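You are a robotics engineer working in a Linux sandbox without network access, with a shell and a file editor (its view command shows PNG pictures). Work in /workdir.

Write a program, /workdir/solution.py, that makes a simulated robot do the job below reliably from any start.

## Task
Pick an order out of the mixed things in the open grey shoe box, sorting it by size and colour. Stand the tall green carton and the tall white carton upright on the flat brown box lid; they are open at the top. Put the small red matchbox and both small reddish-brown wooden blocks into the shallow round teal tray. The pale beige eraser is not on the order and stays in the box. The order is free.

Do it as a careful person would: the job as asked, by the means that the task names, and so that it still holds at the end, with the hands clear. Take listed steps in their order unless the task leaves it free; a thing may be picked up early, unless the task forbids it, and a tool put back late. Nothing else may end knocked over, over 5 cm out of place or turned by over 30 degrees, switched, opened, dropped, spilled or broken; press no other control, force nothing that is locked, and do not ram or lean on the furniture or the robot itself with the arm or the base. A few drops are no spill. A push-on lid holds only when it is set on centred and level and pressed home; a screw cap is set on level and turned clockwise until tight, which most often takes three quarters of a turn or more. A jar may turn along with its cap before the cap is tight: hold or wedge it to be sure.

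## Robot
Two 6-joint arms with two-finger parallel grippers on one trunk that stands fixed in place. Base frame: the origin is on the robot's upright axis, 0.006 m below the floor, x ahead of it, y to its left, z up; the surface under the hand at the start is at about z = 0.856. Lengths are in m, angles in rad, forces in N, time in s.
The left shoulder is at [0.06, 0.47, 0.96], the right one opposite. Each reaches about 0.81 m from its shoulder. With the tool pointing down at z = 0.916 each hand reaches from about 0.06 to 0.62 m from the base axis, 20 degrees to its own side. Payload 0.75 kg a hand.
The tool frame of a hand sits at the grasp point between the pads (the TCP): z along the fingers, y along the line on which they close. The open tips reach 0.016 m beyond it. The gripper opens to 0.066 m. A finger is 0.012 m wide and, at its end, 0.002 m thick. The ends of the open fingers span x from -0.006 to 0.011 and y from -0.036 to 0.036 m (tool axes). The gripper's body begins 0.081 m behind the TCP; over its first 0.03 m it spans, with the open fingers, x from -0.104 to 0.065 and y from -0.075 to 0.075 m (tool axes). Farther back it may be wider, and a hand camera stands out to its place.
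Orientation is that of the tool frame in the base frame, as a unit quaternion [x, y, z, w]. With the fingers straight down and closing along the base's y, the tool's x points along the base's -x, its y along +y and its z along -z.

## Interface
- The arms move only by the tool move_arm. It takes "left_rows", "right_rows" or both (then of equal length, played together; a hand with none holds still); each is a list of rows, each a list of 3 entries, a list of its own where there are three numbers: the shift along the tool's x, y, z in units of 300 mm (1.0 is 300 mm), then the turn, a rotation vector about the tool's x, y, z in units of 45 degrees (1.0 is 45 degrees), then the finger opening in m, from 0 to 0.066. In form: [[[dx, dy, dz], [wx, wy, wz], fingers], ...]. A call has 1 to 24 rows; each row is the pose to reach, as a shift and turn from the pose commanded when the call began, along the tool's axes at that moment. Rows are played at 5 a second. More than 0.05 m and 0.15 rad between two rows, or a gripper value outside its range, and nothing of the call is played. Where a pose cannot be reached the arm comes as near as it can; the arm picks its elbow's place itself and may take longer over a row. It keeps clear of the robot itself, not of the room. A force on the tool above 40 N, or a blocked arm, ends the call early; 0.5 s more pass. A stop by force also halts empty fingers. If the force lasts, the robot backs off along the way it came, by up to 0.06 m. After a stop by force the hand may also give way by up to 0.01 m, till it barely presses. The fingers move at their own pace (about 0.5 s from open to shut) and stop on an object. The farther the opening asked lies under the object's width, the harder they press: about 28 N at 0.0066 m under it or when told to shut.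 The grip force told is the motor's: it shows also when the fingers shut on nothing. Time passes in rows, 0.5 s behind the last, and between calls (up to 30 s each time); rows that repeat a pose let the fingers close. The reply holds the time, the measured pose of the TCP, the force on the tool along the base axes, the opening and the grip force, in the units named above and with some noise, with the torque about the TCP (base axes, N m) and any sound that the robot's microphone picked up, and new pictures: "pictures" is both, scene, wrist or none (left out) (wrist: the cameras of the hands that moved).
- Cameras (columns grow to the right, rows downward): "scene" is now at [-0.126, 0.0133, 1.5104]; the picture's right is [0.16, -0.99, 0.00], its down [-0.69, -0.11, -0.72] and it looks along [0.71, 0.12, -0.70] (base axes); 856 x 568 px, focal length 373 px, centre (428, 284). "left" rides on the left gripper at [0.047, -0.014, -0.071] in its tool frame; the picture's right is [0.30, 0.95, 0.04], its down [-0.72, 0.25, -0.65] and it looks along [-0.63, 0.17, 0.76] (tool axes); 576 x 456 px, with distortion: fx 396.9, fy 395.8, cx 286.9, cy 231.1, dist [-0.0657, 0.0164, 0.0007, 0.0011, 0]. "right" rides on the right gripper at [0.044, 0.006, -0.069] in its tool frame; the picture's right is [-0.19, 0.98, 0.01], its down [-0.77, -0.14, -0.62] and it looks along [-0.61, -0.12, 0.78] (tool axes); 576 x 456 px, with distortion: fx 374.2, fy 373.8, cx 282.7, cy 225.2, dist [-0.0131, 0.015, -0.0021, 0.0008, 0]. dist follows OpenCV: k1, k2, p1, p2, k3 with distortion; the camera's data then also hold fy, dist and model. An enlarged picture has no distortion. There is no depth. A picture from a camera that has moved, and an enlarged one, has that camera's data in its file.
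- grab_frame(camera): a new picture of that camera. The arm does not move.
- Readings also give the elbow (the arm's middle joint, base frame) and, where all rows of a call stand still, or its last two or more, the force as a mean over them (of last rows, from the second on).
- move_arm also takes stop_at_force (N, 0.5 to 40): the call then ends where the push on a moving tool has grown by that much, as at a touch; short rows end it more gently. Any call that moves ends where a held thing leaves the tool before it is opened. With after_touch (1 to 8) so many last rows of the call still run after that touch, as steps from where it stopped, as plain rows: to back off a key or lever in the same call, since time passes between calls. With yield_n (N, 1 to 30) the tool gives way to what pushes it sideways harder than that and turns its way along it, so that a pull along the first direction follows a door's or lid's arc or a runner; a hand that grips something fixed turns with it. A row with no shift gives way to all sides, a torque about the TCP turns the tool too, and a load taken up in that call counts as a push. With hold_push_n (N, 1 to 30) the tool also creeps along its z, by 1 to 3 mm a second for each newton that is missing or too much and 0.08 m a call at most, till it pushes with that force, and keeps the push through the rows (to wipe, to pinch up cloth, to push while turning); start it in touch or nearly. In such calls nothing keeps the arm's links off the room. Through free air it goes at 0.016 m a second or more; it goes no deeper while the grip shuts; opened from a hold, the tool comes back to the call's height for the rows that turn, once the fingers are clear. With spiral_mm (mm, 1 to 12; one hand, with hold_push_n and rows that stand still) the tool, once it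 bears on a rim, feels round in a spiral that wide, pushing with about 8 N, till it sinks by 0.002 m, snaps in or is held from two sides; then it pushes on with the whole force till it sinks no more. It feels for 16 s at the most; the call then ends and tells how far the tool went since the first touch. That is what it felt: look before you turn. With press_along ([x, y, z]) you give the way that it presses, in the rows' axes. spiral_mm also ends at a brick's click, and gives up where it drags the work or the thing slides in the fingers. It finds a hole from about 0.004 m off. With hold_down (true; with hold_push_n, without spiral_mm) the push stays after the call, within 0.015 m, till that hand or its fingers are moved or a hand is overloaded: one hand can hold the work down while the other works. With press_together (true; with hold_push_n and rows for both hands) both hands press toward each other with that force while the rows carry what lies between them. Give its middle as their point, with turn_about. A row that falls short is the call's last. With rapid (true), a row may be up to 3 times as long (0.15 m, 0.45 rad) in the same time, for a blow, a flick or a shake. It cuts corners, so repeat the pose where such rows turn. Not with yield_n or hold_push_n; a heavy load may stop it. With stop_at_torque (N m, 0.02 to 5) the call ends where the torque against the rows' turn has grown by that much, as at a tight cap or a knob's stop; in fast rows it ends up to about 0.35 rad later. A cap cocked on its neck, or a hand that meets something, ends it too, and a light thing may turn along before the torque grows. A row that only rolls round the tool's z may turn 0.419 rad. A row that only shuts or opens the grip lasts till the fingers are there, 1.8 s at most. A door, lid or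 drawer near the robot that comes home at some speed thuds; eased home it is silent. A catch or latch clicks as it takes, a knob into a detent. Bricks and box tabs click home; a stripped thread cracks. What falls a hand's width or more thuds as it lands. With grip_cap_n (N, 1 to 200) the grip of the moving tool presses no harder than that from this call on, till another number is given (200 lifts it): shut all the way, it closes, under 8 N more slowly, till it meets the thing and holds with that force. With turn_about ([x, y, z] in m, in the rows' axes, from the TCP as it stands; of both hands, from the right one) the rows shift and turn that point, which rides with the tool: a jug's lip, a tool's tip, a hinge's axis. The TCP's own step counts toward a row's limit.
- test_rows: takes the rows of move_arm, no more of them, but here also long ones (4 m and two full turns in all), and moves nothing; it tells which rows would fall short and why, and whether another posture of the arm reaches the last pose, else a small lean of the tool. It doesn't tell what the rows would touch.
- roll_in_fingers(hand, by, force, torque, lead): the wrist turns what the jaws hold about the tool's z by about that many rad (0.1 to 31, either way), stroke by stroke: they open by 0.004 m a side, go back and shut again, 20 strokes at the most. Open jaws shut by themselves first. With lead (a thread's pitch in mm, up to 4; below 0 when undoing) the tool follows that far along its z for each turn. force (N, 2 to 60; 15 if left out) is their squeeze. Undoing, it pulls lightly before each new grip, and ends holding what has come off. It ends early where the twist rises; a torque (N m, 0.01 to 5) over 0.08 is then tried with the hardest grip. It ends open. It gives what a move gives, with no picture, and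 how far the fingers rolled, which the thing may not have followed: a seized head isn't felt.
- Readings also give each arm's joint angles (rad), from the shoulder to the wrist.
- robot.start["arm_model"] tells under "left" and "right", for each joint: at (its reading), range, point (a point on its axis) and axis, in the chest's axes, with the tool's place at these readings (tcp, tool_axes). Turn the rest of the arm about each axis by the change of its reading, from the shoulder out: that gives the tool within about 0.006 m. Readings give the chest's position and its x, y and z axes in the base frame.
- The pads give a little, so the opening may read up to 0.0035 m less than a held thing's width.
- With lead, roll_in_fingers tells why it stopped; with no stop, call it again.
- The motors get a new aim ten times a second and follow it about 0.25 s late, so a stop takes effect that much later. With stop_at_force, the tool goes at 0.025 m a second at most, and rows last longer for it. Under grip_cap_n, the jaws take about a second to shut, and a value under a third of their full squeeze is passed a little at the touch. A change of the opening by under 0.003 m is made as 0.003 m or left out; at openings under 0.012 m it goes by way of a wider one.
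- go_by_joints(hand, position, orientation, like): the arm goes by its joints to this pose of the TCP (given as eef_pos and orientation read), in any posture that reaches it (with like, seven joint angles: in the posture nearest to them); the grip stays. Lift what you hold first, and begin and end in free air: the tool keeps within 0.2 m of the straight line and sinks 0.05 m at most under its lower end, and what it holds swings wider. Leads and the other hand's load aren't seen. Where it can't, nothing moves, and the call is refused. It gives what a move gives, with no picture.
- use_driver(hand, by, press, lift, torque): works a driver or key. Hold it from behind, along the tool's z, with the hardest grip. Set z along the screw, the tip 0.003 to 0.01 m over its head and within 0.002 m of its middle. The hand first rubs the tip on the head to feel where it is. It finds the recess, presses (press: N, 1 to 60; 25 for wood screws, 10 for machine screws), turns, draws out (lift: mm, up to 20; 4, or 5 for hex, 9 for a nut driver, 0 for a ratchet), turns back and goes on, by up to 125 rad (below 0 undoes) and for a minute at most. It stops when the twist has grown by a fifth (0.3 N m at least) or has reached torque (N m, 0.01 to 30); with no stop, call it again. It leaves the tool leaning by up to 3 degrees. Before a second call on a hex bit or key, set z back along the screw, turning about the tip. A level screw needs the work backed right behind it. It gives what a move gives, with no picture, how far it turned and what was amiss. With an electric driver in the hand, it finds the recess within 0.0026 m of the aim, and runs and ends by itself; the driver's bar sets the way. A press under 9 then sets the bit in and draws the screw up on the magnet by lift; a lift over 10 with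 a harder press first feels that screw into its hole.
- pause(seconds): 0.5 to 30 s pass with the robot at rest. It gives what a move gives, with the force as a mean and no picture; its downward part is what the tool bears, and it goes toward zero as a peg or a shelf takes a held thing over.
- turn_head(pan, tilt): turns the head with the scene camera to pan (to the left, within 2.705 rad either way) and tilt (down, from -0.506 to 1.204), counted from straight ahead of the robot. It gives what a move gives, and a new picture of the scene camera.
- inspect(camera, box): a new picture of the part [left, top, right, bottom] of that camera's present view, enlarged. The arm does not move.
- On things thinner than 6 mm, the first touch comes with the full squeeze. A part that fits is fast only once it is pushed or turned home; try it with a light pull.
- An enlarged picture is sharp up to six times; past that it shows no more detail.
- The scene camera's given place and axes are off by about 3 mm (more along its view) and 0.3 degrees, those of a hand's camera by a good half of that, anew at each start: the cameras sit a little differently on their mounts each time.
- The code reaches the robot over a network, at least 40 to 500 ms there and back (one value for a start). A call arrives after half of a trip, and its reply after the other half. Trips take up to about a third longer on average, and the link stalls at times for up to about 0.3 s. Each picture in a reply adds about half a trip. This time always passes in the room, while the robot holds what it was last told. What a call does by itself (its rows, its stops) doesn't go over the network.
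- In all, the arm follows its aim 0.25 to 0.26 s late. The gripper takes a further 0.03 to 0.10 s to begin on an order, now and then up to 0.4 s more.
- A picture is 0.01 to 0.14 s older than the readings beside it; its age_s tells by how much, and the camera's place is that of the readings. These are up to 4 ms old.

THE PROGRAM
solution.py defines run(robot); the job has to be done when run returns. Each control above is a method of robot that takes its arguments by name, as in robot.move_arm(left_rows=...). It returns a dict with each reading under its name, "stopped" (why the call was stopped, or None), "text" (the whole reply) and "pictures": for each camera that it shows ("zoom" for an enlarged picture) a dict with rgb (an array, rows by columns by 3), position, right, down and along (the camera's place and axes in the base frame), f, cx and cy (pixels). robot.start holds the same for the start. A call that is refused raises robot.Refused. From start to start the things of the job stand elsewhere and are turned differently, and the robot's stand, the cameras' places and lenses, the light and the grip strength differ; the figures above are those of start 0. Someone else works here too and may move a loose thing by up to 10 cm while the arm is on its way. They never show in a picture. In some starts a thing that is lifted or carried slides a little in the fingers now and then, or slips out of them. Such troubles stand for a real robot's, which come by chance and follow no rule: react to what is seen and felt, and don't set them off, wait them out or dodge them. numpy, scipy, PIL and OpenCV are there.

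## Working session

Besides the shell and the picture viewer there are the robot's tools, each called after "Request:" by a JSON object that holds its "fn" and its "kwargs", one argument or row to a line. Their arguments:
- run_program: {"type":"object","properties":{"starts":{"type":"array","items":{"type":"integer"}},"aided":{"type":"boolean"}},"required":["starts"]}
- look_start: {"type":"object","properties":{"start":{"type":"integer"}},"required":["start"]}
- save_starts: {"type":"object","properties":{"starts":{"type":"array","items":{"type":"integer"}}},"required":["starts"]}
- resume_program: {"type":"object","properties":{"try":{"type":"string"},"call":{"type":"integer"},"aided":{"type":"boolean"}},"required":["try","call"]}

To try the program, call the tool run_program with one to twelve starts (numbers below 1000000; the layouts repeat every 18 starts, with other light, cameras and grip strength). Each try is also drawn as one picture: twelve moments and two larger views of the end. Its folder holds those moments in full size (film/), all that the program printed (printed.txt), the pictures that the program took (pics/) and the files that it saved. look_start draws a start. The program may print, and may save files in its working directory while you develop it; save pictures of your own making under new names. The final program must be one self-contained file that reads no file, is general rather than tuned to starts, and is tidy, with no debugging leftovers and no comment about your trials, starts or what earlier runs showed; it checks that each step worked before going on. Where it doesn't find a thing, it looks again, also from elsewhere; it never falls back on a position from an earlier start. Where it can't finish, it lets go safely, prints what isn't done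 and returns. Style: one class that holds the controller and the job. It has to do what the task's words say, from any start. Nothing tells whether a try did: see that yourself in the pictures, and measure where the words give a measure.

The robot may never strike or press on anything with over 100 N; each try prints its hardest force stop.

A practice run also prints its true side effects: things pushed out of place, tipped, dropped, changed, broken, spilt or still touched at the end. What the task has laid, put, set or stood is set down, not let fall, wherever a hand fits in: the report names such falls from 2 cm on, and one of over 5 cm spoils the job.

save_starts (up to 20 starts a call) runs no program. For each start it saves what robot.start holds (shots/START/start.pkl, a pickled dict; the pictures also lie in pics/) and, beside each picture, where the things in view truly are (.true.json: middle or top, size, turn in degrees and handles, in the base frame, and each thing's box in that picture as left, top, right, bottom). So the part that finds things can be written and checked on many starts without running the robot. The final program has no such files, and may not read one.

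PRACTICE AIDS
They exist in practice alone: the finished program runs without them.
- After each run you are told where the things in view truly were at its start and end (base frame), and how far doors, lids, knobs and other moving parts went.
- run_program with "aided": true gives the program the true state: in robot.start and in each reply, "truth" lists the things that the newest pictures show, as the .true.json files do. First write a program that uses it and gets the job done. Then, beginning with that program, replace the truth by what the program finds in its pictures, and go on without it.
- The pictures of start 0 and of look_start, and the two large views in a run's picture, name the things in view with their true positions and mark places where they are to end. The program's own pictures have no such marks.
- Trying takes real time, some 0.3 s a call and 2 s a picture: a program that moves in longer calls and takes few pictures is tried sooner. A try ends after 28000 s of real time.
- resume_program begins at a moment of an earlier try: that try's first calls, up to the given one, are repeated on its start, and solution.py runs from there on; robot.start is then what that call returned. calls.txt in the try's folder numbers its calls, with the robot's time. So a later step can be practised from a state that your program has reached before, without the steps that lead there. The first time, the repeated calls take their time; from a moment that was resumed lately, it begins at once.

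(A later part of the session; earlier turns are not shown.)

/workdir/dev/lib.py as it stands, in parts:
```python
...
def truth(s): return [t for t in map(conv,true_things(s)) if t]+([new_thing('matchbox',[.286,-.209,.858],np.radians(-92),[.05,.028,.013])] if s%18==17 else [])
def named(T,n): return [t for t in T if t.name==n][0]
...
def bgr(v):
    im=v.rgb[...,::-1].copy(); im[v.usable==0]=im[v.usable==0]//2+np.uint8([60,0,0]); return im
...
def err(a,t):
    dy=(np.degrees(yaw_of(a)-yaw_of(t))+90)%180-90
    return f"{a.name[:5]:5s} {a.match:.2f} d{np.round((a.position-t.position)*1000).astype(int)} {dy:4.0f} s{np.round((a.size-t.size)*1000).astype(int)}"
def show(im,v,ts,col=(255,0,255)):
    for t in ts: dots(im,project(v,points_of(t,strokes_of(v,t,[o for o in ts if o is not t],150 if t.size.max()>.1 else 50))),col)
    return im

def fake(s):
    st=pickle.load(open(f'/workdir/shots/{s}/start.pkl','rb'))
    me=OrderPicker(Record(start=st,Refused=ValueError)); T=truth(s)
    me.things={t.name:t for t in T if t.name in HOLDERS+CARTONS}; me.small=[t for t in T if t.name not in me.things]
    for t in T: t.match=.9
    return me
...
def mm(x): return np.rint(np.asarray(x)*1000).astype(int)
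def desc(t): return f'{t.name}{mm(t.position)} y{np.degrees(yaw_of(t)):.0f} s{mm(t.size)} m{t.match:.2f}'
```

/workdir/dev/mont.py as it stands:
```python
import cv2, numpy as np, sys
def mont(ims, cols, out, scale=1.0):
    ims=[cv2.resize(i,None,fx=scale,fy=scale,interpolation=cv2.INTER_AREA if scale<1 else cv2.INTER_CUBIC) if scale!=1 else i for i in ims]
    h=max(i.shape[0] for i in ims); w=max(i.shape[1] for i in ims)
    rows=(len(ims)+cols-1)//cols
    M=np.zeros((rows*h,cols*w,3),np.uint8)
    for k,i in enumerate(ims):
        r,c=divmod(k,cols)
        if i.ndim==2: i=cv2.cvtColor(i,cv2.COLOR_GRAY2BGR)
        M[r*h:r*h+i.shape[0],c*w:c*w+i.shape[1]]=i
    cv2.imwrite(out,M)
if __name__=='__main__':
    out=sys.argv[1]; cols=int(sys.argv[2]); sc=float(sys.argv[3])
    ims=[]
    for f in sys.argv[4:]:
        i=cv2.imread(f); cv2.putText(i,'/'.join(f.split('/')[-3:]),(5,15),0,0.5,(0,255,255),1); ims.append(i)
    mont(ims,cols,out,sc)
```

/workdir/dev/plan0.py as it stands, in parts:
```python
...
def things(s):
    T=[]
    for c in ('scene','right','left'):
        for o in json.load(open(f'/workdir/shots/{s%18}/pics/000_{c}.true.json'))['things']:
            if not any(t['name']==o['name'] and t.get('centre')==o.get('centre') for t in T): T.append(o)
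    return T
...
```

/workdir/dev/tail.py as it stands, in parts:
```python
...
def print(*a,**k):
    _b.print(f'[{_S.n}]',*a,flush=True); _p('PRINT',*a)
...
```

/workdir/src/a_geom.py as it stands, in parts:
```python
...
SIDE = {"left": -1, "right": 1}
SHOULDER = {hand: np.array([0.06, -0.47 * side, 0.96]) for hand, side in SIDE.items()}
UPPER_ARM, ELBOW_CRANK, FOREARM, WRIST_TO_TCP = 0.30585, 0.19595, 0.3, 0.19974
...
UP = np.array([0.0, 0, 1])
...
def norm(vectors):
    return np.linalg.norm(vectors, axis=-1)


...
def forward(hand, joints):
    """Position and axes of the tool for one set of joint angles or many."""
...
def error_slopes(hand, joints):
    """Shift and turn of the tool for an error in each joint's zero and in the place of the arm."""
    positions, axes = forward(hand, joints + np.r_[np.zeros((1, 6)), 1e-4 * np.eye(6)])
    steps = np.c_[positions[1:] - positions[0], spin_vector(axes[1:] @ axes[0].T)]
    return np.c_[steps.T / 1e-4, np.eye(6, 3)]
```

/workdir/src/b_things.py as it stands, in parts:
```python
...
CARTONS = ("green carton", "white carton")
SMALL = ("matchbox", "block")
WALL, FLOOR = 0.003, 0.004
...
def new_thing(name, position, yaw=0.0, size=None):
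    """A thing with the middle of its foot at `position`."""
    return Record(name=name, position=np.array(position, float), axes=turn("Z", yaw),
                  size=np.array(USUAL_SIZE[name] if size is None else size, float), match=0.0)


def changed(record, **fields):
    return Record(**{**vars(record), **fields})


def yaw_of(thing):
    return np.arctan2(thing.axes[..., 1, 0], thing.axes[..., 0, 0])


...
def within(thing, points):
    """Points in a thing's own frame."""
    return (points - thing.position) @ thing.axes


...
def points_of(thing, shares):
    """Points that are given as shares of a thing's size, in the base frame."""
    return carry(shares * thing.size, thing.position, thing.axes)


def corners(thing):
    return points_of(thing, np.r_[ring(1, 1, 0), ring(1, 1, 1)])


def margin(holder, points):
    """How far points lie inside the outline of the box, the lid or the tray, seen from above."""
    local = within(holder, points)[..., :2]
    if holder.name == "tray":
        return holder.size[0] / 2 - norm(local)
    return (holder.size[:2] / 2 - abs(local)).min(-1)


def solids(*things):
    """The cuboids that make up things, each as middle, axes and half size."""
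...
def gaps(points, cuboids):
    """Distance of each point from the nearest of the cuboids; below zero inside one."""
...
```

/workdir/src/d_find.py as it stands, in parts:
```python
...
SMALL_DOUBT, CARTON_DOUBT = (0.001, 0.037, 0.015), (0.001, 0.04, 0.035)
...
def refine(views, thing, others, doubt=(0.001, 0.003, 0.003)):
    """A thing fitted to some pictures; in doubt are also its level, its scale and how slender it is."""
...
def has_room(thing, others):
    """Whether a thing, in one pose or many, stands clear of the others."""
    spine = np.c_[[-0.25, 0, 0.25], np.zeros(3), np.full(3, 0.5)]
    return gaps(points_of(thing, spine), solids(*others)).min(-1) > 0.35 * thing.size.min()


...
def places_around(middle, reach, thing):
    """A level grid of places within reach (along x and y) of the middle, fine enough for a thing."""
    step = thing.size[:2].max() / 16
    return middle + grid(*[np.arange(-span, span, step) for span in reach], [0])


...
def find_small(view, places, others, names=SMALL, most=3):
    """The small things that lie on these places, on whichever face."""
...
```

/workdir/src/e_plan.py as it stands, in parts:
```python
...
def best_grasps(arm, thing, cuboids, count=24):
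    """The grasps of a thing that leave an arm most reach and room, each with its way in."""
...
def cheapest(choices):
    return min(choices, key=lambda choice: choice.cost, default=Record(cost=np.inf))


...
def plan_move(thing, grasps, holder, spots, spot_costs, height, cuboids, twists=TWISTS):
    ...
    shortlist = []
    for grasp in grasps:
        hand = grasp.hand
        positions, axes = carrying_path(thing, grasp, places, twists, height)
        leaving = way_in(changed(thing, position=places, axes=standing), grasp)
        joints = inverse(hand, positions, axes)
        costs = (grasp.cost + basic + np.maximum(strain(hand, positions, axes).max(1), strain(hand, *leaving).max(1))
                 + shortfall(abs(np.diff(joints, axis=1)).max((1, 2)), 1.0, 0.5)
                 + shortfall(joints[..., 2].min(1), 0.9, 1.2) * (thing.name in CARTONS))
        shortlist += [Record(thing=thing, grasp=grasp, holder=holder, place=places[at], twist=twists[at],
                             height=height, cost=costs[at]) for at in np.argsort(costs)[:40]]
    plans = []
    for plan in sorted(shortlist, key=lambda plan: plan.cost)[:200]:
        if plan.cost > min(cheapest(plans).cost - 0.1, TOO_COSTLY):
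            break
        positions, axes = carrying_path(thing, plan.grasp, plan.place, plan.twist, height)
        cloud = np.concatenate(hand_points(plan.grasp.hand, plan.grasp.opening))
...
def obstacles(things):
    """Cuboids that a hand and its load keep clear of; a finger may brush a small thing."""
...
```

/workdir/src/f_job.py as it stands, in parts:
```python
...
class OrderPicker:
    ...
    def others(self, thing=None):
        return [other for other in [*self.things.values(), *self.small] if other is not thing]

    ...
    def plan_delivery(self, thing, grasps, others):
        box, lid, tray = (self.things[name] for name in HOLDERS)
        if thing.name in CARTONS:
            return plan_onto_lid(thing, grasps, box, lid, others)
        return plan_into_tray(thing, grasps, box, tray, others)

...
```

```bash
cd /workdir && sed -i 's/shortfall(joints\[..., 2\].min(1), 0.9, 1.2)/shortfall(joints[..., 2].min(1), 1.0, 1.2)/' src/e_plan.py; sed -n '4,36p' runs/011_start7/log.txt | cut -c1-150; echo;  sed -n '4,32p' runs/011_start13/log.txt | cut -c1-150; grep -A6 "^\[155" runs/011_start13/log.txt | cut -c1-170; python3 dev/mont.py view/m.png 3 1.0 runs/011_start13/v019_again.jpg runs/011_start13/v155_box.jpg runs/011_start13/v157_again.jpg runs/011_start7/v015_cal0.jpg runs/011_start7/v015_cal1.jpg runs/011_start7/v01?_again.jpg
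```

```text
[ 10  15.7] survey green carton[337  12 865] y-5 s[132  61 202] m0.80
[ 10  15.7] survey white carton[341 -73 865] y1 s[117  49 175] m0.91
[ 13  26.5]   align [ -5  -5  10 -77  95  82] 0.71
[ 15  30.3]   align [-2  1  1  3  0 10] 0.80
[ 15  30.3] calibrated left [ -3  -7  -1  32 -36 125  -3   1   1]
[ 15  30.3] measured green carton[336  10 865] y-5 s[128  59 208] m0.69
[ 15  30.3] measured white carton[343 -74 864] y1 s[117  49 174] m0.89
[ 15  30.3] PLAN 0.5 left green carton g0.3 w59/66 [180   0  30] off[ -8   0 171] back[ 0  0 89] -> lid[344 289 896] tw0
[ 19  59.2]   align [-3  0 -1  4  2 -2] 0.79
[ 19  59.2] again green carton[335  11 864] y-5 s[128  59 207] m0.78 shift [-1  1 -1]
[ 20  61.7]   l [ 327   11 1108] lag [ 0 -1 -1] F [-1  2  3] M 0.15 w 66 sag [ 1 10  5 -3 -3  1]
[ 21  63.4]   l [ 327   11 1090] lag [ 0  0 -4] F [-6 18 -9] M 0.26 w 66 sag 
[ 22  65.0]   l [ 327   12 1076] lag [-1  0 -3] F [ 0 -2  5] M -0.05 w 66 sag 
[ 23  66.7]   l [ 327   11 1059] lag [ 0 -1 -5] F [  6 -17   6] M -0.3 w 66 sag 
[ 24  68.4]   l [ 327   11 1042] lag [ 0 -1 -8] F [  7 -20   6] M -0.24 w 66 sag 
[ 25  70.1]   l [ 328   12 1024] lag [  1   0 -11] F [  7 -20   5] M -0.27 w 66 sag 
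[ 26  72.2]   l [ 329   15 1050] lag [  1  -1 -15] F [  0  -1 -10] M 0.23 w 66 sag 
[ 27  74.3]   l [ 327    9 1088] lag [ 0  1 -6] F [ -8  23 -11] M 0.34 w 66 sag 
[ 28  76.0]   l [ 327    8 1075] lag [ 0  0 -5] F [-6 20 -9] M 0.29 w 66 sag 
[ 29  77.6]   l [ 327    7 1053] lag [  0  -1 -11] F [  8 -23   8] M -0.33 w 66 sag 
[ 30  79.7]   l [ 329   19 1080] lag [  0  -1 -14] F [  9 -24   6] M 0.27 w 66 sag 
[ 31  81.6]   l [ 327    4 1089] lag [ 0  0 -5] F [ -8  24 -12] M 0.35 w 66 sag 
[ 32  83.3]   l [ 325    4 1079] lag [-1  1  0] F [ 1 -5 11] M -0.31 w 66 sag 
[ 33  85.0]   l [ 326    5 1079] lag [-1  1 14] F [  4 -18  20] M -0.66 w 66 sag 
[ 35  87.5]   fingers left 0.066 0.0659 0.0
[ 36  90.4]   l [ 326    0 1155] lag [  1  -5 -13] F [ 2 -6 -3] M -0.21 w 66 sag [ 1 32  4 -2  2  0]
[ 36  90.4] PRINT Setback: the fingers do not get down around the thing
[ 39 103.3]   l [ 325  471 1187] lag [-5  1  7] F [10 -2 10] M 0.13 w 66 sag [-1 12  4  0  1 -3]
[ 40 103.3] around False 0.90 0.91 0.82 0.71 0.82
[ 40 103.3] PLAN 0.5 left green carton g0.3 w59/66 [180   0  30] off[ -8   0 171] back[ 0  0 89] -> lid[344 289 896] tw0
[ 44 129.3]   align [-1  1  0  0 -5  5] 0.73
[ 44 129.3] again green carton[335  11 864] y-6 s[128  59 207] m0.78 shift [0 0 0]
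[ 45 131.8]   l [ 327   11 1108] lag [-1 -1 -1] F [ -7  19 -10] M 0.21 w 66 sag [ 1 18  3  1  3  2]

[ 10  15.2] survey green carton[463 124 851] y5 s[130  60 208] m0.82
[ 10  15.2] survey white carton[473  47 851] y12 s[113  47 167] m0.81
[ 13  25.3]   align [ 1  5 -5 -8 62 38] 0.73
[ 15  29.3]   align [  3   3   4 -11  10   4] 0.68
[ 15  29.3] calibrated left [-16   1   5  31  24  46   1   2   4]
[ 15  29.3] measured green carton[465 123 851] y6 s[127  59 204] m0.67
[ 15  29.3] measured white carton[470  46 851] y13 s[112  47 169] m0.70
[ 15  29.3] PLAN 0.5 left green carton g0.5 w59/66 [180   0  30] off[ -8   0 168] back[ 0  0 89] -> lid[426 406 882] tw0
[ 19  47.7]   align [-1  2  1  3  3 -3] 0.64
[ 19  47.7] again green carton[451 122 851] y5 s[127  59 205] m0.72 shift [-14  -1   1]
[ 19  47.7] PRINT Setback: the green carton is not where it was
[ 23  60.8] around False 0.87 0.87 0.85 0.75 0.75
[ 23  60.8] PLAN 0.5 left green carton g0.5 w59/66 [180   0  30] off[ -8   0 168] back[ 0  0 89] -> lid[426 406 882] tw0
[ 27  84.0]   align [-1  0  0  4  6  3] 0.71
[ 27  84.0] again green carton[465 124 853] y6 s[127  59 206] m0.72 shift [-6 -1  2]
[ 28  86.5]   l [ 458  121 1095] lag [ 1 -2  1] F [ 4 -6  9] M -0.31 w 66 sag [ 3 15  9  1  0  0]
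[ 29  88.2]   l [ 458  120 1077] lag [ 1 -3 -3] F [ 13 -18   9] M -0.26 w 66 sag 
[ 30  89.8]   l [ 458  124 1068] lag [1 0 3] F [  8 -12   7] M -0.36 w 66 sag 
[ 31  91.4]   l [ 458  123 1053] lag [0 0 3] F [  8 -12   8] M -0.23 w 66 sag 
[ 32  93.0]   l [ 458  122 1045] lag [ 0 -1 10] F [  8 -13  15] M -0.65 w 66 sag 
[ 33  95.1]   l [ 457  128 1064] lag [0 1 0] F [-4  6 -9] M 0.24 w 66 sag 
[ 34  96.7]   l [ 458  127 1049] lag [ 1  0 -1] F [ 11 -14   6] M -0.25 w 66 sag 
[ 35  98.3]   l [ 458  127 1036] lag [1 0 1] F [ 0 -2  0] M 0.1 w 66 sag 
[ 36 100.0]   l [ 458  129 1021] lag [1 1 1] F [ 0 -1  3] M -0.0 w 66 sag 
[ 37 101.7]   fingers left 0 0.0589 19.1
[ 38 103.9]   l [ 457  125 1040] lag [-1  1 -9] F [-10  16 -15] M 0.2 w 59 sag [ 1 26 11  6  9 -2]
[ 39 105.5]   l [ 457  122 1042] lag [ 0 -1 -8] F [ -2   4 -11] M -0.25 w 59 sag [ 1 36 12 10 10 -2]
[ 40 108.3]   l [ 444  133 1164] lag [ 2 -3 -9] F [  8 -10  -6] M -0.17 w 59 sag [ 1 51  9 11 13 -6]
[ 41 109.7]   l [ 442  137 1176] lag [0 0 3] F [ 16 -21   8] M -0.28 w 59 sag [ 2 50  4  9 13 -4][ WARN:0@0.009] global loadsave.cpp:275 findDecoder imread_('runs/011_start13/v155_box.jpg'): can't open/read file: check file path/integrity
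Traceback (most recent call last):
  File "/workdir/dev/mont.py", line 17, in <module>
    mont(ims,cols,out,sc)
    ~~~~^^^^^^^^^^^^^^^^^
  File "/workdir/dev/mont.py", line 4, in mont
    h=max(i.shape[0] for i in ims); w=max(i.shape[1] for i in ims)
  File "/workdir/dev/mont.py", line 4, in <genexpr>
    h=max(i.shape[0] for i in ims); w=max(i.shape[1] for i in ims)
          ^^^^^^^
AttributeError: 'NoneType' object has no attribute 'shape'
```

View /workdir/view/m.png

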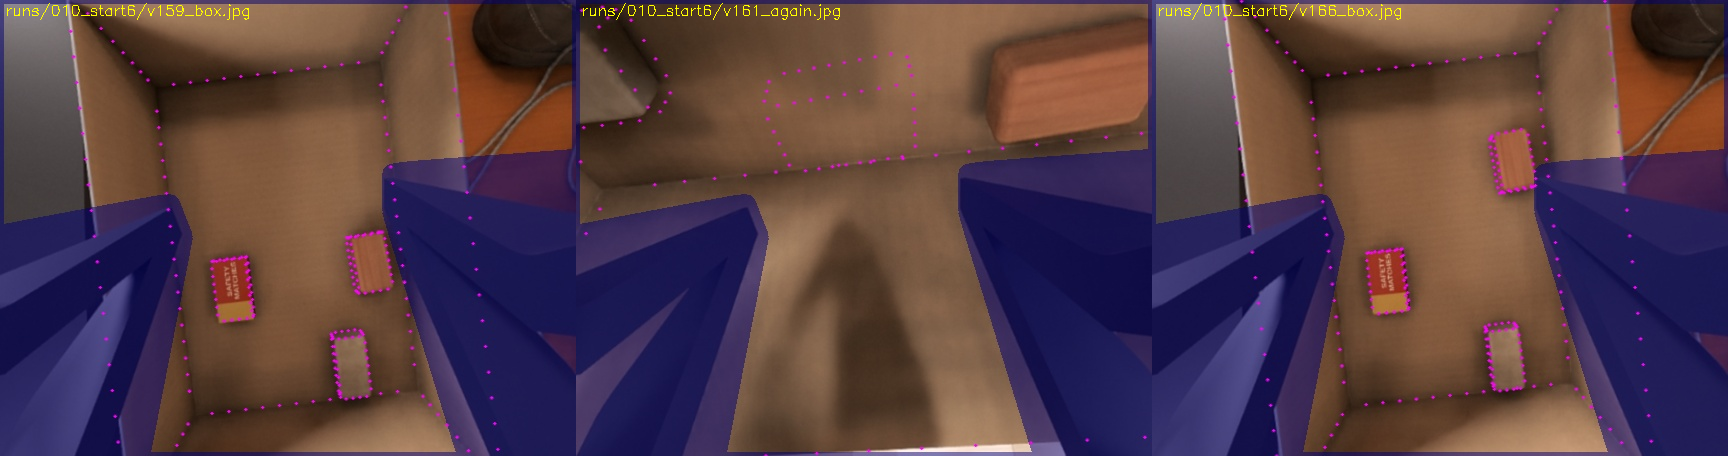

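```bash
cd /workdir && grep -A7 "^\[152" runs/011_start13/log.txt | cut -c1-170; python3 dev/mont.py view/m.png 3 1.0 runs/011_start13/v019_again.jpg runs/011_start13/v15?_box.jpg runs/011_start13/v157_again.jpg runs/011_start7/v015_cal0.jpg runs/011_start7/v015_cal1.jpg runs/011_start7/v01?_again.jpg
```

```text
[152 354.1] tray: block[ 473 -340  851] y64 s[53 32 21] m0.92 block[ 529 -372  851] y-40 s[51 31 20] m0.90
[154 361.8]   align [ 0  1 -1 -2  1  0] 0.67
[154 361.8] box: matchbox[484 -47 851] y-55 s[51 29 14] m0.87 eraser[526 -99 851] y-84 s[53 27 19] m0.76
[154 361.8] PLAN 2.1 right matchbox g1.4 w29/51 [180 -10   0] off[-3 -2 20] back[ 0 -8 45] -> tray[ 466 -414  851] tw15
[157 374.0]   align [ 1 -1 -1 -7 -6 -2] 0.77
[157 374.0] again matchbox[484 -47 851] y-55 s[51 29 14] m0.00 shift [0 0 0]
[157 374.0] PRINT Setback: the matchbox is not where it was
[160 384.6] around False 0.91 0.80 0.86 0.84 0.86
```

View /workdir/view/m.png

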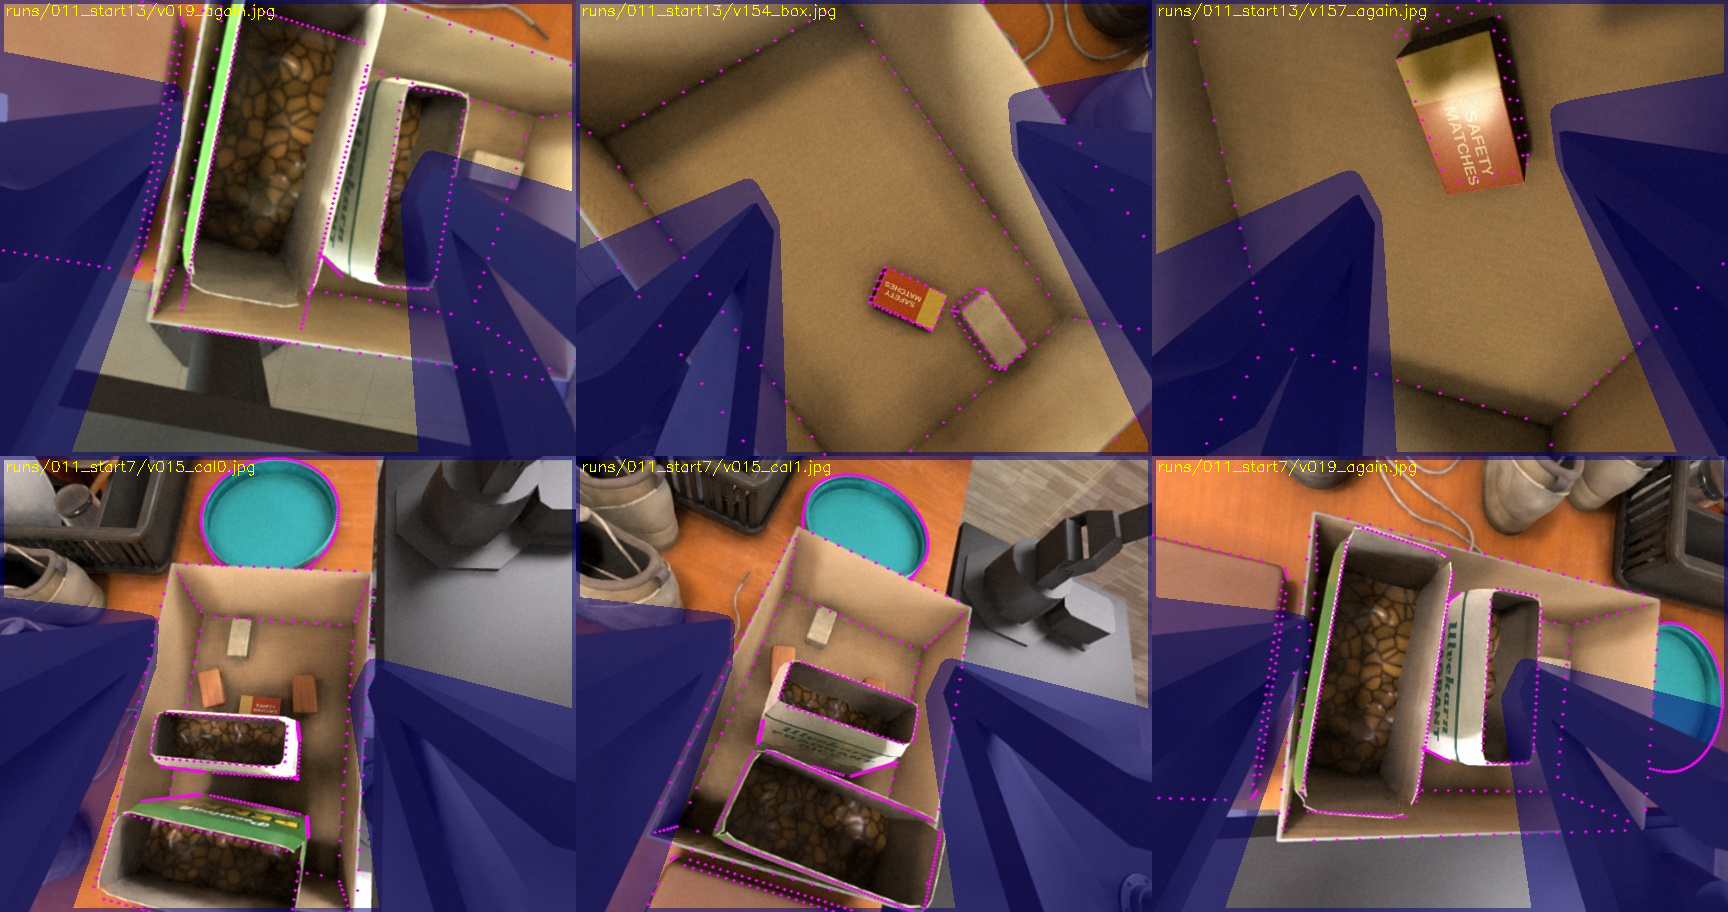

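```bash
cd /workdir && cat > dev/f4.py <<'E'
exec(open('/workdir/dev/lib.py').read())
np.set_printoptions(precision=0,suppress=True,linewidth=220)
D=[]
for i,f in enumerate(sorted(glob.glob('runs/011_*/moves.pkl'))):
    L=pickle.load(open(f,'rb')); prev={}
    for r in L:
        h=r['hand']; p,A=forward(h,r['q'])
        if h in prev and r['n']>9:
            load=r['opening']==0 and p[2]>.95 and r['w']>.04 and (h=='left' or r['n']<70)
            D.append(Record(run=i,h=h,dq=1000*(r['q']-r['cmd']),mv=1000*(r['q']-prev[h]['q']),dc=1000*(r['cmd']-prev[h]['cmd']),drag=r['drag'],load=load,q=r['q'],reach=norm((p-SHOULDER[h])[:2]),n=r['n'],held=r['opening']==0))
        prev[h]=r
pickle.dump([vars(d) for d in D],open('dev/moves.pkl','wb'))
pc=lambda x:(len(x),np.percentile(x,[2,16,50,84,98])) if len(x)>3 else ''
for j in range(6):
    for load in (0,1):
        S=[d for d in D if d.load==load and (load or not d.held)]
        print('joint',j,'load',load,'plus',*pc([d.dq[j] for d in S if d.mv[j]>10 and d.drag[j]>.9]),'minus',*pc([d.dq[j] for d in S if d.mv[j]<-10 and d.drag[j]<-.9]),'stuck',*pc([d.dq[j] for d in S if abs(d.mv[j])<3]))
for i in range(8):
  for h in SIDE:
    S=[d for d in D if d.run==i and d.h==h and not d.held]
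    print(i,h[0],*[f"j{j} "+' '.join(f"{np.mean(x):3.0f}±{np.std(x):.0f}" if len(x)>2 else '  -  ' for x in ([d.dq[j] for d in S if s*d.mv[j]>10 and s*d.drag[j]>.9] for s in (1,-1))) for j in range(6)],sep=' | ')
E
python3 dev/f4.py
```

```text
joint 0 load 0 plus 136 [-7. -4. -3. -1.  1.] minus 148 [-4. -0.  2.  5.  8.] stuck 281 [-5. -2.  0.  2.  4.]
joint 0 load 1 plus 16 [-5. -3. -2. -1. -0.] minus 13 [-1.  1.  3.  4.  5.] stuck 158 [-3. -1.  0.  2.  4.]
joint 1 load 0 plus 254 [-4.  1.  5.  7. 11.] minus 136 [14. 18. 25. 37. 46.] stuck 176 [ 0.  4. 10. 27. 45.]
joint 1 load 1 plus 21 [ 2.  5.  8. 15. 17.] minus 34 [33. 39. 58. 67. 70.] stuck 115 [-9.  3. 12. 41. 61.]
joint 2 load 0 plus 225 [-11.  -6.  -1.   3.   8.] minus 195 [ 5.  9. 14. 18. 21.] stuck 143 [-7.  2.  7. 14. 22.]
joint 2 load 1 plus 83 [-11.  -1.   4.   6.  10.] minus 46 [ 9. 13. 18. 22. 27.] stuck 43 [-7.  1.  5. 15. 22.]
joint 3 load 0 plus 149 [-11.  -5.  -1.   3.   7.] minus 157 [-4. -1.  2.  7. 11.] stuck 192 [-9. -3. -0.  5. 10.]
joint 3 load 1 plus 29 [ 2.  5.  8. 13. 17.] minus 63 [-6. -0. 11. 15. 22.] stuck 57 [-4. -2.  2. 12. 20.]
joint 4 load 0 plus 193 [-9. -5. -1.  2.  6.] minus 255 [-3.  0.  4.  8. 13.] stuck 129 [-4. -2.  2.  6. 12.]
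joint 4 load 1 plus 46 [-10.  -3.   0.   4.   9.] minus 93 [-0.  2.  7. 10. 14.] stuck 44 [-2.  1.  2.  6. 12.]
joint 5 load 0 plus 247 [-13.  -8.  -4.  -1.   5.] minus 153 [-3.  0.  3.  6. 10.] stuck 146 [-10.  -5.  -1.   3.   7.]
joint 5 load 1 plus 69 [-12.  -8.  -3.   2.   8.] minus 40 [-6. -4.  1.  3.  8.] stuck 52 [-7. -4. -0.  3.  4.]
0 | l | j0  -3±1   2±1 | j1   6±3  24±5 | j2  -0±3  13±5 | j3  -0±4   2±4 | j4  -1±4   4±3 | j5  -4±3   4±3
0 | r | j0  -2±2   2±3 | j1   4±2  23±6 | j2  -1±4  14±3 | j3  -3±4  -0±3 | j4   0±3   2±3 | j5  -1±5   3±4
1 | l | j0  -3±3   2±2 | j1   4±4  25±7 | j2  -2±6  13±6 | j3   1±5   5±4 | j4  -0±3   6±4 | j5  -4±3   1±4
1 | r | j0  -3±3   1±3 | j1   4±4  30±10 | j2  -3±3  13±6 | j3   1±5   1±4 | j4   0±4   4±5 | j5  -6±4   2±3
2 | l | j0  -3±2   4±2 | j1   1±3  27±9 | j2   2±5  15±5 | j3  -2±5   4±3 | j4  -3±4   3±4 | j5  -3±4   6±2
2 | r | j0  -2±2   2±3 | j1   5±3  30±10 | j2  -1±4  12±3 | j3  -4±4   0±2 | j4  -0±3   4±4 | j5  -4±3   4±3
3 | l | j0  -2±2   1±3 | j1   4±3  23±1 | j2  -3±4  13±3 | j3  -1±1   3±4 | j4  -3±3   6±3 | j5  -3±4   2±4
3 | r | j0  -3±2   4±1 | j1   4±2  37±9 | j2  -4±4  13±3 | j3  -3±3   2±4 | j4  -1±3   5±3 | j5  -3±3   3±2
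4 | l | j0  -2±1   3±2 | j1   7±6  22±3 | j2  -1±5  10±10 | j3  -1±2   7±3 | j4  -0±4   6±6 | j5  -6±3   3±1
4 | r | j0   -     -   | j1   -     -   | j2   -     -   | j3   -     -   | j4   -     -   | j5   -     -  
5 | l | j0  -3±1   2±2 | j1   4±3  20±4 | j2   2±3  12±4 | j3  -2±4   2±3 | j4  -2±2   3±5 | j5  -5±4   3±2
5 | r | j0  -3±2   3±2 | j1   7±2  27±7 | j2  -2±2  13±3 | j3  -3±5   4±4 | j4  -3±2   5±3 | j5  -3±2   1±6
6 | l | j0  -2±1   2±3 | j1   3±3  24±8 | j2   1±5  14±4 | j3  -0±3   3±1 | j4  -4±4   4±4 | j5  -4±3   3±2
6 | r | j0  -3±1   2±3 | j1   5±2  28±9 | j2  -1±4  15±3 | j3  -2±4   0±2 | j4  -0±3   4±4 | j5  -5±3   4±2
7 | l | j0  -3±2   1±2 | j1   2±4  26±12 | j2   0±6  14±3 | j3   0±3   5±4 | j4  -3±3   3±3 | j5  -5±5   4±3
7 | r | j0   -     -   | j1   -     -   | j2   -     -   | j3   -     -   | j4   -     -   | j5   -     -  
```

```bash
cd /workdir && cat > dev/f5.py <<'E'
exec(open('/workdir/dev/lib.py').read())
np.set_printoptions(precision=1,suppress=True,linewidth=220)
D=[Record(**d) for d in pickle.load(open('dev/moves.pkl','rb'))]
def geo(d):
    e=UPPER_ARM*np.sin(d.q[1]+ELBOW_CRANK); w=e+FOREARM*np.sin(d.q[1]+d.q[2]); return e,w,d.reach
for j in (1,2):
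  for s in (1,-1):
    S=[d for d in D if (d.load or not d.held) and s*d.mv[j]>10 and s*d.drag[j]>.9]
    for name,F in (('ewr',lambda d:[1,*geo(d),d.load*d.reach]),('w',lambda d:[1,geo(d)[1],d.load*d.reach]),('r',lambda d:[1,d.reach,d.load*d.reach]),('e',lambda d:[1,geo(d)[0],d.load*d.reach])):
        X=np.array([F(d) for d in S]); y=np.array([d.dq[j] for d in S]); k=np.linalg.lstsq(X,y,rcond=None)[0]; r=y-X@k
        print(j,s,name,k,'res',r.std().round(1),'loaded',r[X[:,-1]>0].std().round(1))
for j in range(6):
    P=[(a.dq[j],b.dq[j],abs(b.mv[j])) for a,b in zip(D,D[1:]) if a.h==b.h and a.load==b.load==0 and a.mv[j]>4 and b.mv[j]>4 and a.drag[j]>.9 and b.drag[j]>.9]
    P=np.array(P); print(j,[ (len(p),np.corrcoef(p[:,0],p[:,1])[0,1].round(2)) for p in (P[P[:,2]<40],P[P[:,2]>=40]) if len(p)>3])
S=[d for d in D if not d.held and d.mv[1]<-10 and d.drag[1]<-.9]
for d in sorted(S,key=lambda d:geo(d)[1])[::4]: print(np.array(geo(d))*100,int(d.mv[1]),int(d.dq[1]),end=' ; ')
E
python3 dev/f5.py
```

```text
1 1 ewr [  8.1  53.7 -44.8  15.   16.6] res 3.2 loaded 2.6
1 1 w [-4.1 18.4 16. ] res 3.3 loaded 2.6
1 1 r [-5.6 19.2 15.7] res 3.2 loaded 2.6
1 1 e [ 1.  19.8 16.2] res 3.3 loaded 2.6
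1 -1 ewr [ 22.   77.3 -21.6  32.9  39.4] res 4.5 loaded 4.2
1 -1 w [ 4.5 80.8 41. ] res 4.6 loaded 4.7
1 -1 r [-4.6 89.2 38.6] res 4.9 loaded 4.1
1 -1 e [27.6 83.  41. ] res 4.6 loaded 4.4
2 1 ewr [-20.6 -79.8  85.3 -12.4   6.5] res 4.7 loaded 4.9
2 1 w [ 0.  -2.4  7.4] res 4.7 loaded 5.0
2 1 r [ 0.6 -3.3  7.4] res 4.7 loaded 5.0
2 1 e [-0.6 -2.9  7.3] res 4.7 loaded 5.0
2 -1 ewr [ -7.6 -89.2  96.7 -17.3   8.4] res 4.6 loaded 4.9
2 -1 w [15.1 -4.4  8.7] res 4.7 loaded 5.0
2 -1 r [16.3 -6.2  8.7] res 4.6 loaded 4.9
2 -1 e [13.9 -5.2  8.8] res 4.6 loaded 4.9
0 [(13, np.float64(-0.42)), (47, np.float64(0.14))]
1 [(156, np.float64(0.53)), (68, np.float64(0.52))]
2 [(142, np.float64(0.33)), (92, np.float64(0.03))]
3 [(41, np.float64(0.69)), (71, np.float64(0.17))]
4 [(35, np.float64(0.34)), (91, np.float64(0.22))]
5 [(88, np.float64(0.6)), (101, np.float64(0.17))]
[-11.9  15.8  26.1] -365 14 ; [-11.5  16.3  26.5] -290 18 ; [-11.2  16.7  27.1] -282 14 ; [-11.   17.   27.4] -104 12 ; [-10.9  17.1  26.7] -655 15 ; [-10.7  17.3  26.8] -653 22 ; [-10.7  17.4  26.9] -309 23 ; [-10.6  17.4  27.1] -304 19 ; [-10.4  17.6  26.8] -105 16 ; [-10.2  17.7  27.5] -323 21 ; [-9.  20.  29.2] -63 20 ; [-7.9 20.8 29.1] -66 22 ; [-6.6 22.2 31.5] -93 24 ; [-6.8 22.9 32.1] -61 19 ; [ 0.1 23.7 31. ] -145 23 ; [-4.5 24.6 31.9] -201 25 ; [-4.3 25.3 33. ] -91 23 ; [-3.1 26.7 37.7] -125 21 ; [-2.9 27.1 31.2] -293 21 ; [-1.  27.6 36.7] -317 31 ; [-1.5 28.4 33.1] -295 29 ; [-1.1 28.8 35.3] -304 25 ; [ 0.1 30.1 34.3] -394 29 ; [ 0.8 30.3 42. ] -112 25 ; [ 6.  32.2 30. ] -79 27 ; [ 4.5 34.4 39.6] -478 32 ; [ 7.3 37.2 41.5] -49 36 ; [ 8.5 37.7 45.1] -322 36 ; [ 8.5 38.2 45.8] -659 38 ; [11.9 38.7 37.3] -60 35 ; [10.4 40.3 43. ] -349 37 ; [14.8 44.1 54.6] -30 41 ; [15.8 45.7 49.1] -28 44 ; [18.2 47.7 53. ] -48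 48 ; 
```

```bash
cd /workdir && cat > dev/p1.py <<'E'
exec(open('/workdir/dev/lib.py').read())
v,d=load('runs/011_start13/d157_right.pkl')
t=[x for x in d.small if x.name=='matchbox'][0]; large=list(d.things.values())
places=places_around(t.position,(.06,.06),t); places=places[margin(d.things['box'],places)>.008]
print([desc(x) for x in find_small(v,places,large)])
r=refine([v],t,large,SMALL_DOUBT); print(desc(t),desc(r))
im=show(bgr(v),v,[r]); m=np.dstack([np.uint8(v.masks['block'])*255]*3); e=np.dstack([np.uint8(v.edge_gap.min(0)<.5)*255]*3)
mont([im,m,e],3,'view/m.png',1)
E
python3 dev/p1.py
```

```text
[]
matchbox[484 -47 851] y-55 s[51 29 14] m0.87 matchbox[482 -42 851] y-55 s[51 29 14] m0.72
```

View /workdir/view/m.png

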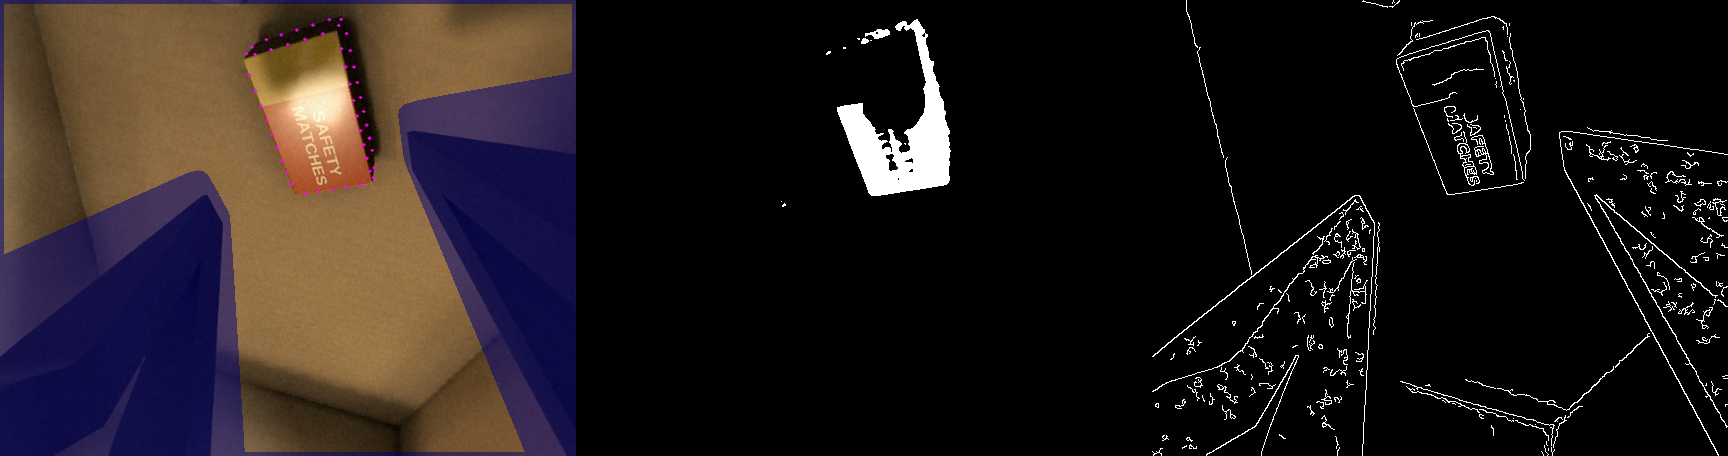

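```bash
cd /workdir && cat > dev/t9.py <<'E'
exec(open('/workdir/dev/lib.py').read())
from multiprocessing import Pool
def one(k):
    rng=np.random.default_rng(k); me=fake(k%18); box,lid=me.things['box'],me.things['lid']
    for n,y in zip(CARTONS,(.06,-.06)): me.things[n]=changed(me.things[n],position=lid.position+[0,y,.035])
    er=[t for t in me.small if t.name=='eraser']
    while 1:
        t=new_thing(rng.choice(SMALL),points_of(box,np.array([[*rng.uniform(-.5,.5,2),0]]))[0]+FLOOR*UP,rng.uniform(0,np.pi))
        if margin(box,corners(t)).min()>.004 and gaps(corners(t),solids(*er)).min()>.003 and has_room(t,er): break
    me.small=er+[t]; o=me.others(t); c=[]
    for h in ('right','left'):
        G=best_grasps(me.arms[h],t,obstacles(o)); c.append(cheapest(G).cost)
        if h=='right': c.append(me.plan_delivery(t,G,o).cost)
    return k,t.name,mm(t.position[:2]),mm(within(box,t.position)[:2]),int(np.degrees(yaw_of(t)-yaw_of(box))),int(1000*margin(box,corners(t)).min()),np.array(c)
with Pool(2) as P: R=P.map(one,range(108))
c=np.array([r[-1] for r in R]); print([(x,(c[:,1]>x).mean().round(2),(np.minimum(c[:,1],c[:,2])>x).mean().round(2)) for x in (2,4,6,10)])
for r in R:
    if r[-1][1]>5: print(*r)
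E
time OMP_NUM_THREADS=1 python3 dev/t9.py
```

```text
[(2, np.float64(0.11), np.float64(0.05)), (4, np.float64(0.06), np.float64(0.02)), (6, np.float64(0.04), np.float64(0.01)), (10, np.float64(0.03), np.float64(0.01))]
0 block [369 148] [-72 116] 101 16 [11.9  inf  3.6]
36 matchbox [418 154] [-22 126] 76 4 [3.5 6.9 0.6]
51 matchbox [365 -21] [-43 -79] 37 37 [3.1 5.3 0.2]
69 matchbox [403 177] [  6 117] 129 13 [17.9  inf  1.2]
103 block [420 -99] [ -61 -102] 149 20 [ 8.8 15.1 12.1]
real	1m35.037s
user	3m2.777s
sys	0m1.609s
```

```bash
cd /workdir && cat > dev/p2.py <<'E'
exec(open('/workdir/dev/lib.py').read())
import re
for r in sorted(glob.glob('runs/011_*')):
    s=int(r.split('start')[1]); T=truth(s); fs=sorted(glob.glob(r+'/d*.pkl'))
    lf=[f for f in fs if 'left' in f]; a=pickle.load(open(lf[0],'rb'))['things']; b=pickle.load(open(lf[2],'rb'))['things']
    off=a['box'].position-named(T,'box').position
    print(s,mm(off),*[err(changed(x[n],position=x[n].position-off),named(T,n)) for n in CARTONS for x in (a,b)],sep=' | ')
D=[Record(**d) for d in pickle.load(open('dev/moves.pkl','rb'))]
for j in range(6):
    S=[d for d in D if (d.load or not d.held) and abs(d.mv[j])>10 and d.drag[j]*np.sign(d.mv[j])>.9]
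    lev=np.array([-error_slopes(d.h,d.q)[2,j] for d in S]); ld=np.array([d.load for d in S]); w=np.array([-np.sign(d.mv[j]) for d in S]); y=np.array([d.dq[j] for d in S])
    for X in (np.c_[lev,lev*ld,w,w*abs(lev),w*abs(lev)*ld],np.c_[lev,lev*ld,w]):
        k=np.linalg.lstsq(X,y,rcond=1e-4)[0]; print(j,k,(y-X@k).std().round(1))
E
python3 dev/p2.py
```

```text
11 | [-1  1  3] | green 0.88 d[-6  2  0]    0 s[-7 -2  9] | green 0.73 d[-4  2  0]    0 s[0 1 5] | white 0.82 d[ 9 -2  0]    1 s[  0   0 -10] | white 0.72 d[-2  1  0]    1 s[0 0 1]
13 | [-2  3  1] | green 0.82 d[-7 -1  0]    0 s[0 0 3] | green 0.67 d[-5 -2  0]    1 s[-3 -1 -1] | white 0.81 d[1 1 0]    1 s[-1 -1 -2] | white 0.70 d[-1 -1  0]    2 s[-2 -1  0]
16 | [-2 -5  5] | green 0.87 d[-3 -2  0]   -0 s[-6 -3  5] | green 0.84 d[0 0 0]   -0 s[0 0 1] | white 0.81 d[-2  0  0]   -0 s[-1 -1 -1] | white 0.80 d[-1  0  0]   -0 s[-1 -1 -2]
2 | [-4  3 -1] | green 0.78 d[-3 -2  0]    0 s[-7 -3 11] | green 0.74 d[-2  0  0]    0 s[0 0 5] | white 0.80 d[-5  0  0]    0 s[-2 -1  1] | white 0.75 d[-2  0  0]   -0 s[0 0 1]
3 | [-2  4  5] | green 0.86 d[27  0  0]    0 s[  7   4 -25] | green 0.83 d[-2  0  0]    0 s[ 0  1 -1] | white 0.89 d[-1 -1  0]    0 s[-2 -1 -1] | white 0.89 d[ 1 -1  0]   -0 s[-2 -1 -2]
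5 | [-4 -3  3] | green 0.79 d[-11  -4   0]    0 s[-8 -4 12] | green 0.66 d[-1 -3  0]   -0 s[-2 -1  0] | white 0.85 d[ 3 -1  0]   -1 s[ 0  1 -2] | white 0.84 d[-1 -1  0]   -0 s[-1  0  4]
6 | [4 3 4] | green 0.85 d[-11  -2   0]    3 s[-9 -4 13] | green 0.80 d[-5 -1  0]    1 s[-4 -2  6] | white 0.74 d[-1  0  0]    0 s[-1  0 -2] | white 0.77 d[-4  0  0]    0 s[-2  0 -1]
7 | [-3 -3  7] | green 0.80 d[0 0 0]    1 s[ 2  1 -2] | green 0.69 d[-1 -2  0]    1 s[-2 -1  4] | white 0.91 d[-2  0  0]   -0 s[-1  0  0] | white 0.89 d[0 0 0]   -0 s[-1  0 -1]
0 [0.  0.  2.3 0.  0. ] 2.3
0 [0.  0.  2.3] 2.3
1 [43.5 28.6 -1.1 36.9 14.9] 4.0
1 [37.5 41.1 15.3] 5.4
2 [17.2 11.6  6.8  0.5  2.7] 4.7
2 [17.3 10.8  7.2] 4.8
3 [ 33.2  59.7   0.3  22.4 -24.2] 3.9
3 [35.8 53.4  1.3] 4.0
4 [ 24.9  42.2   3.9 -15.3  -7.7] 3.9
4 [24.9 36.   3. ] 3.9
5 [0.  0.  3.3 0.  0. ] 4.1
5 [0.  0.  3.3] 4.1
```

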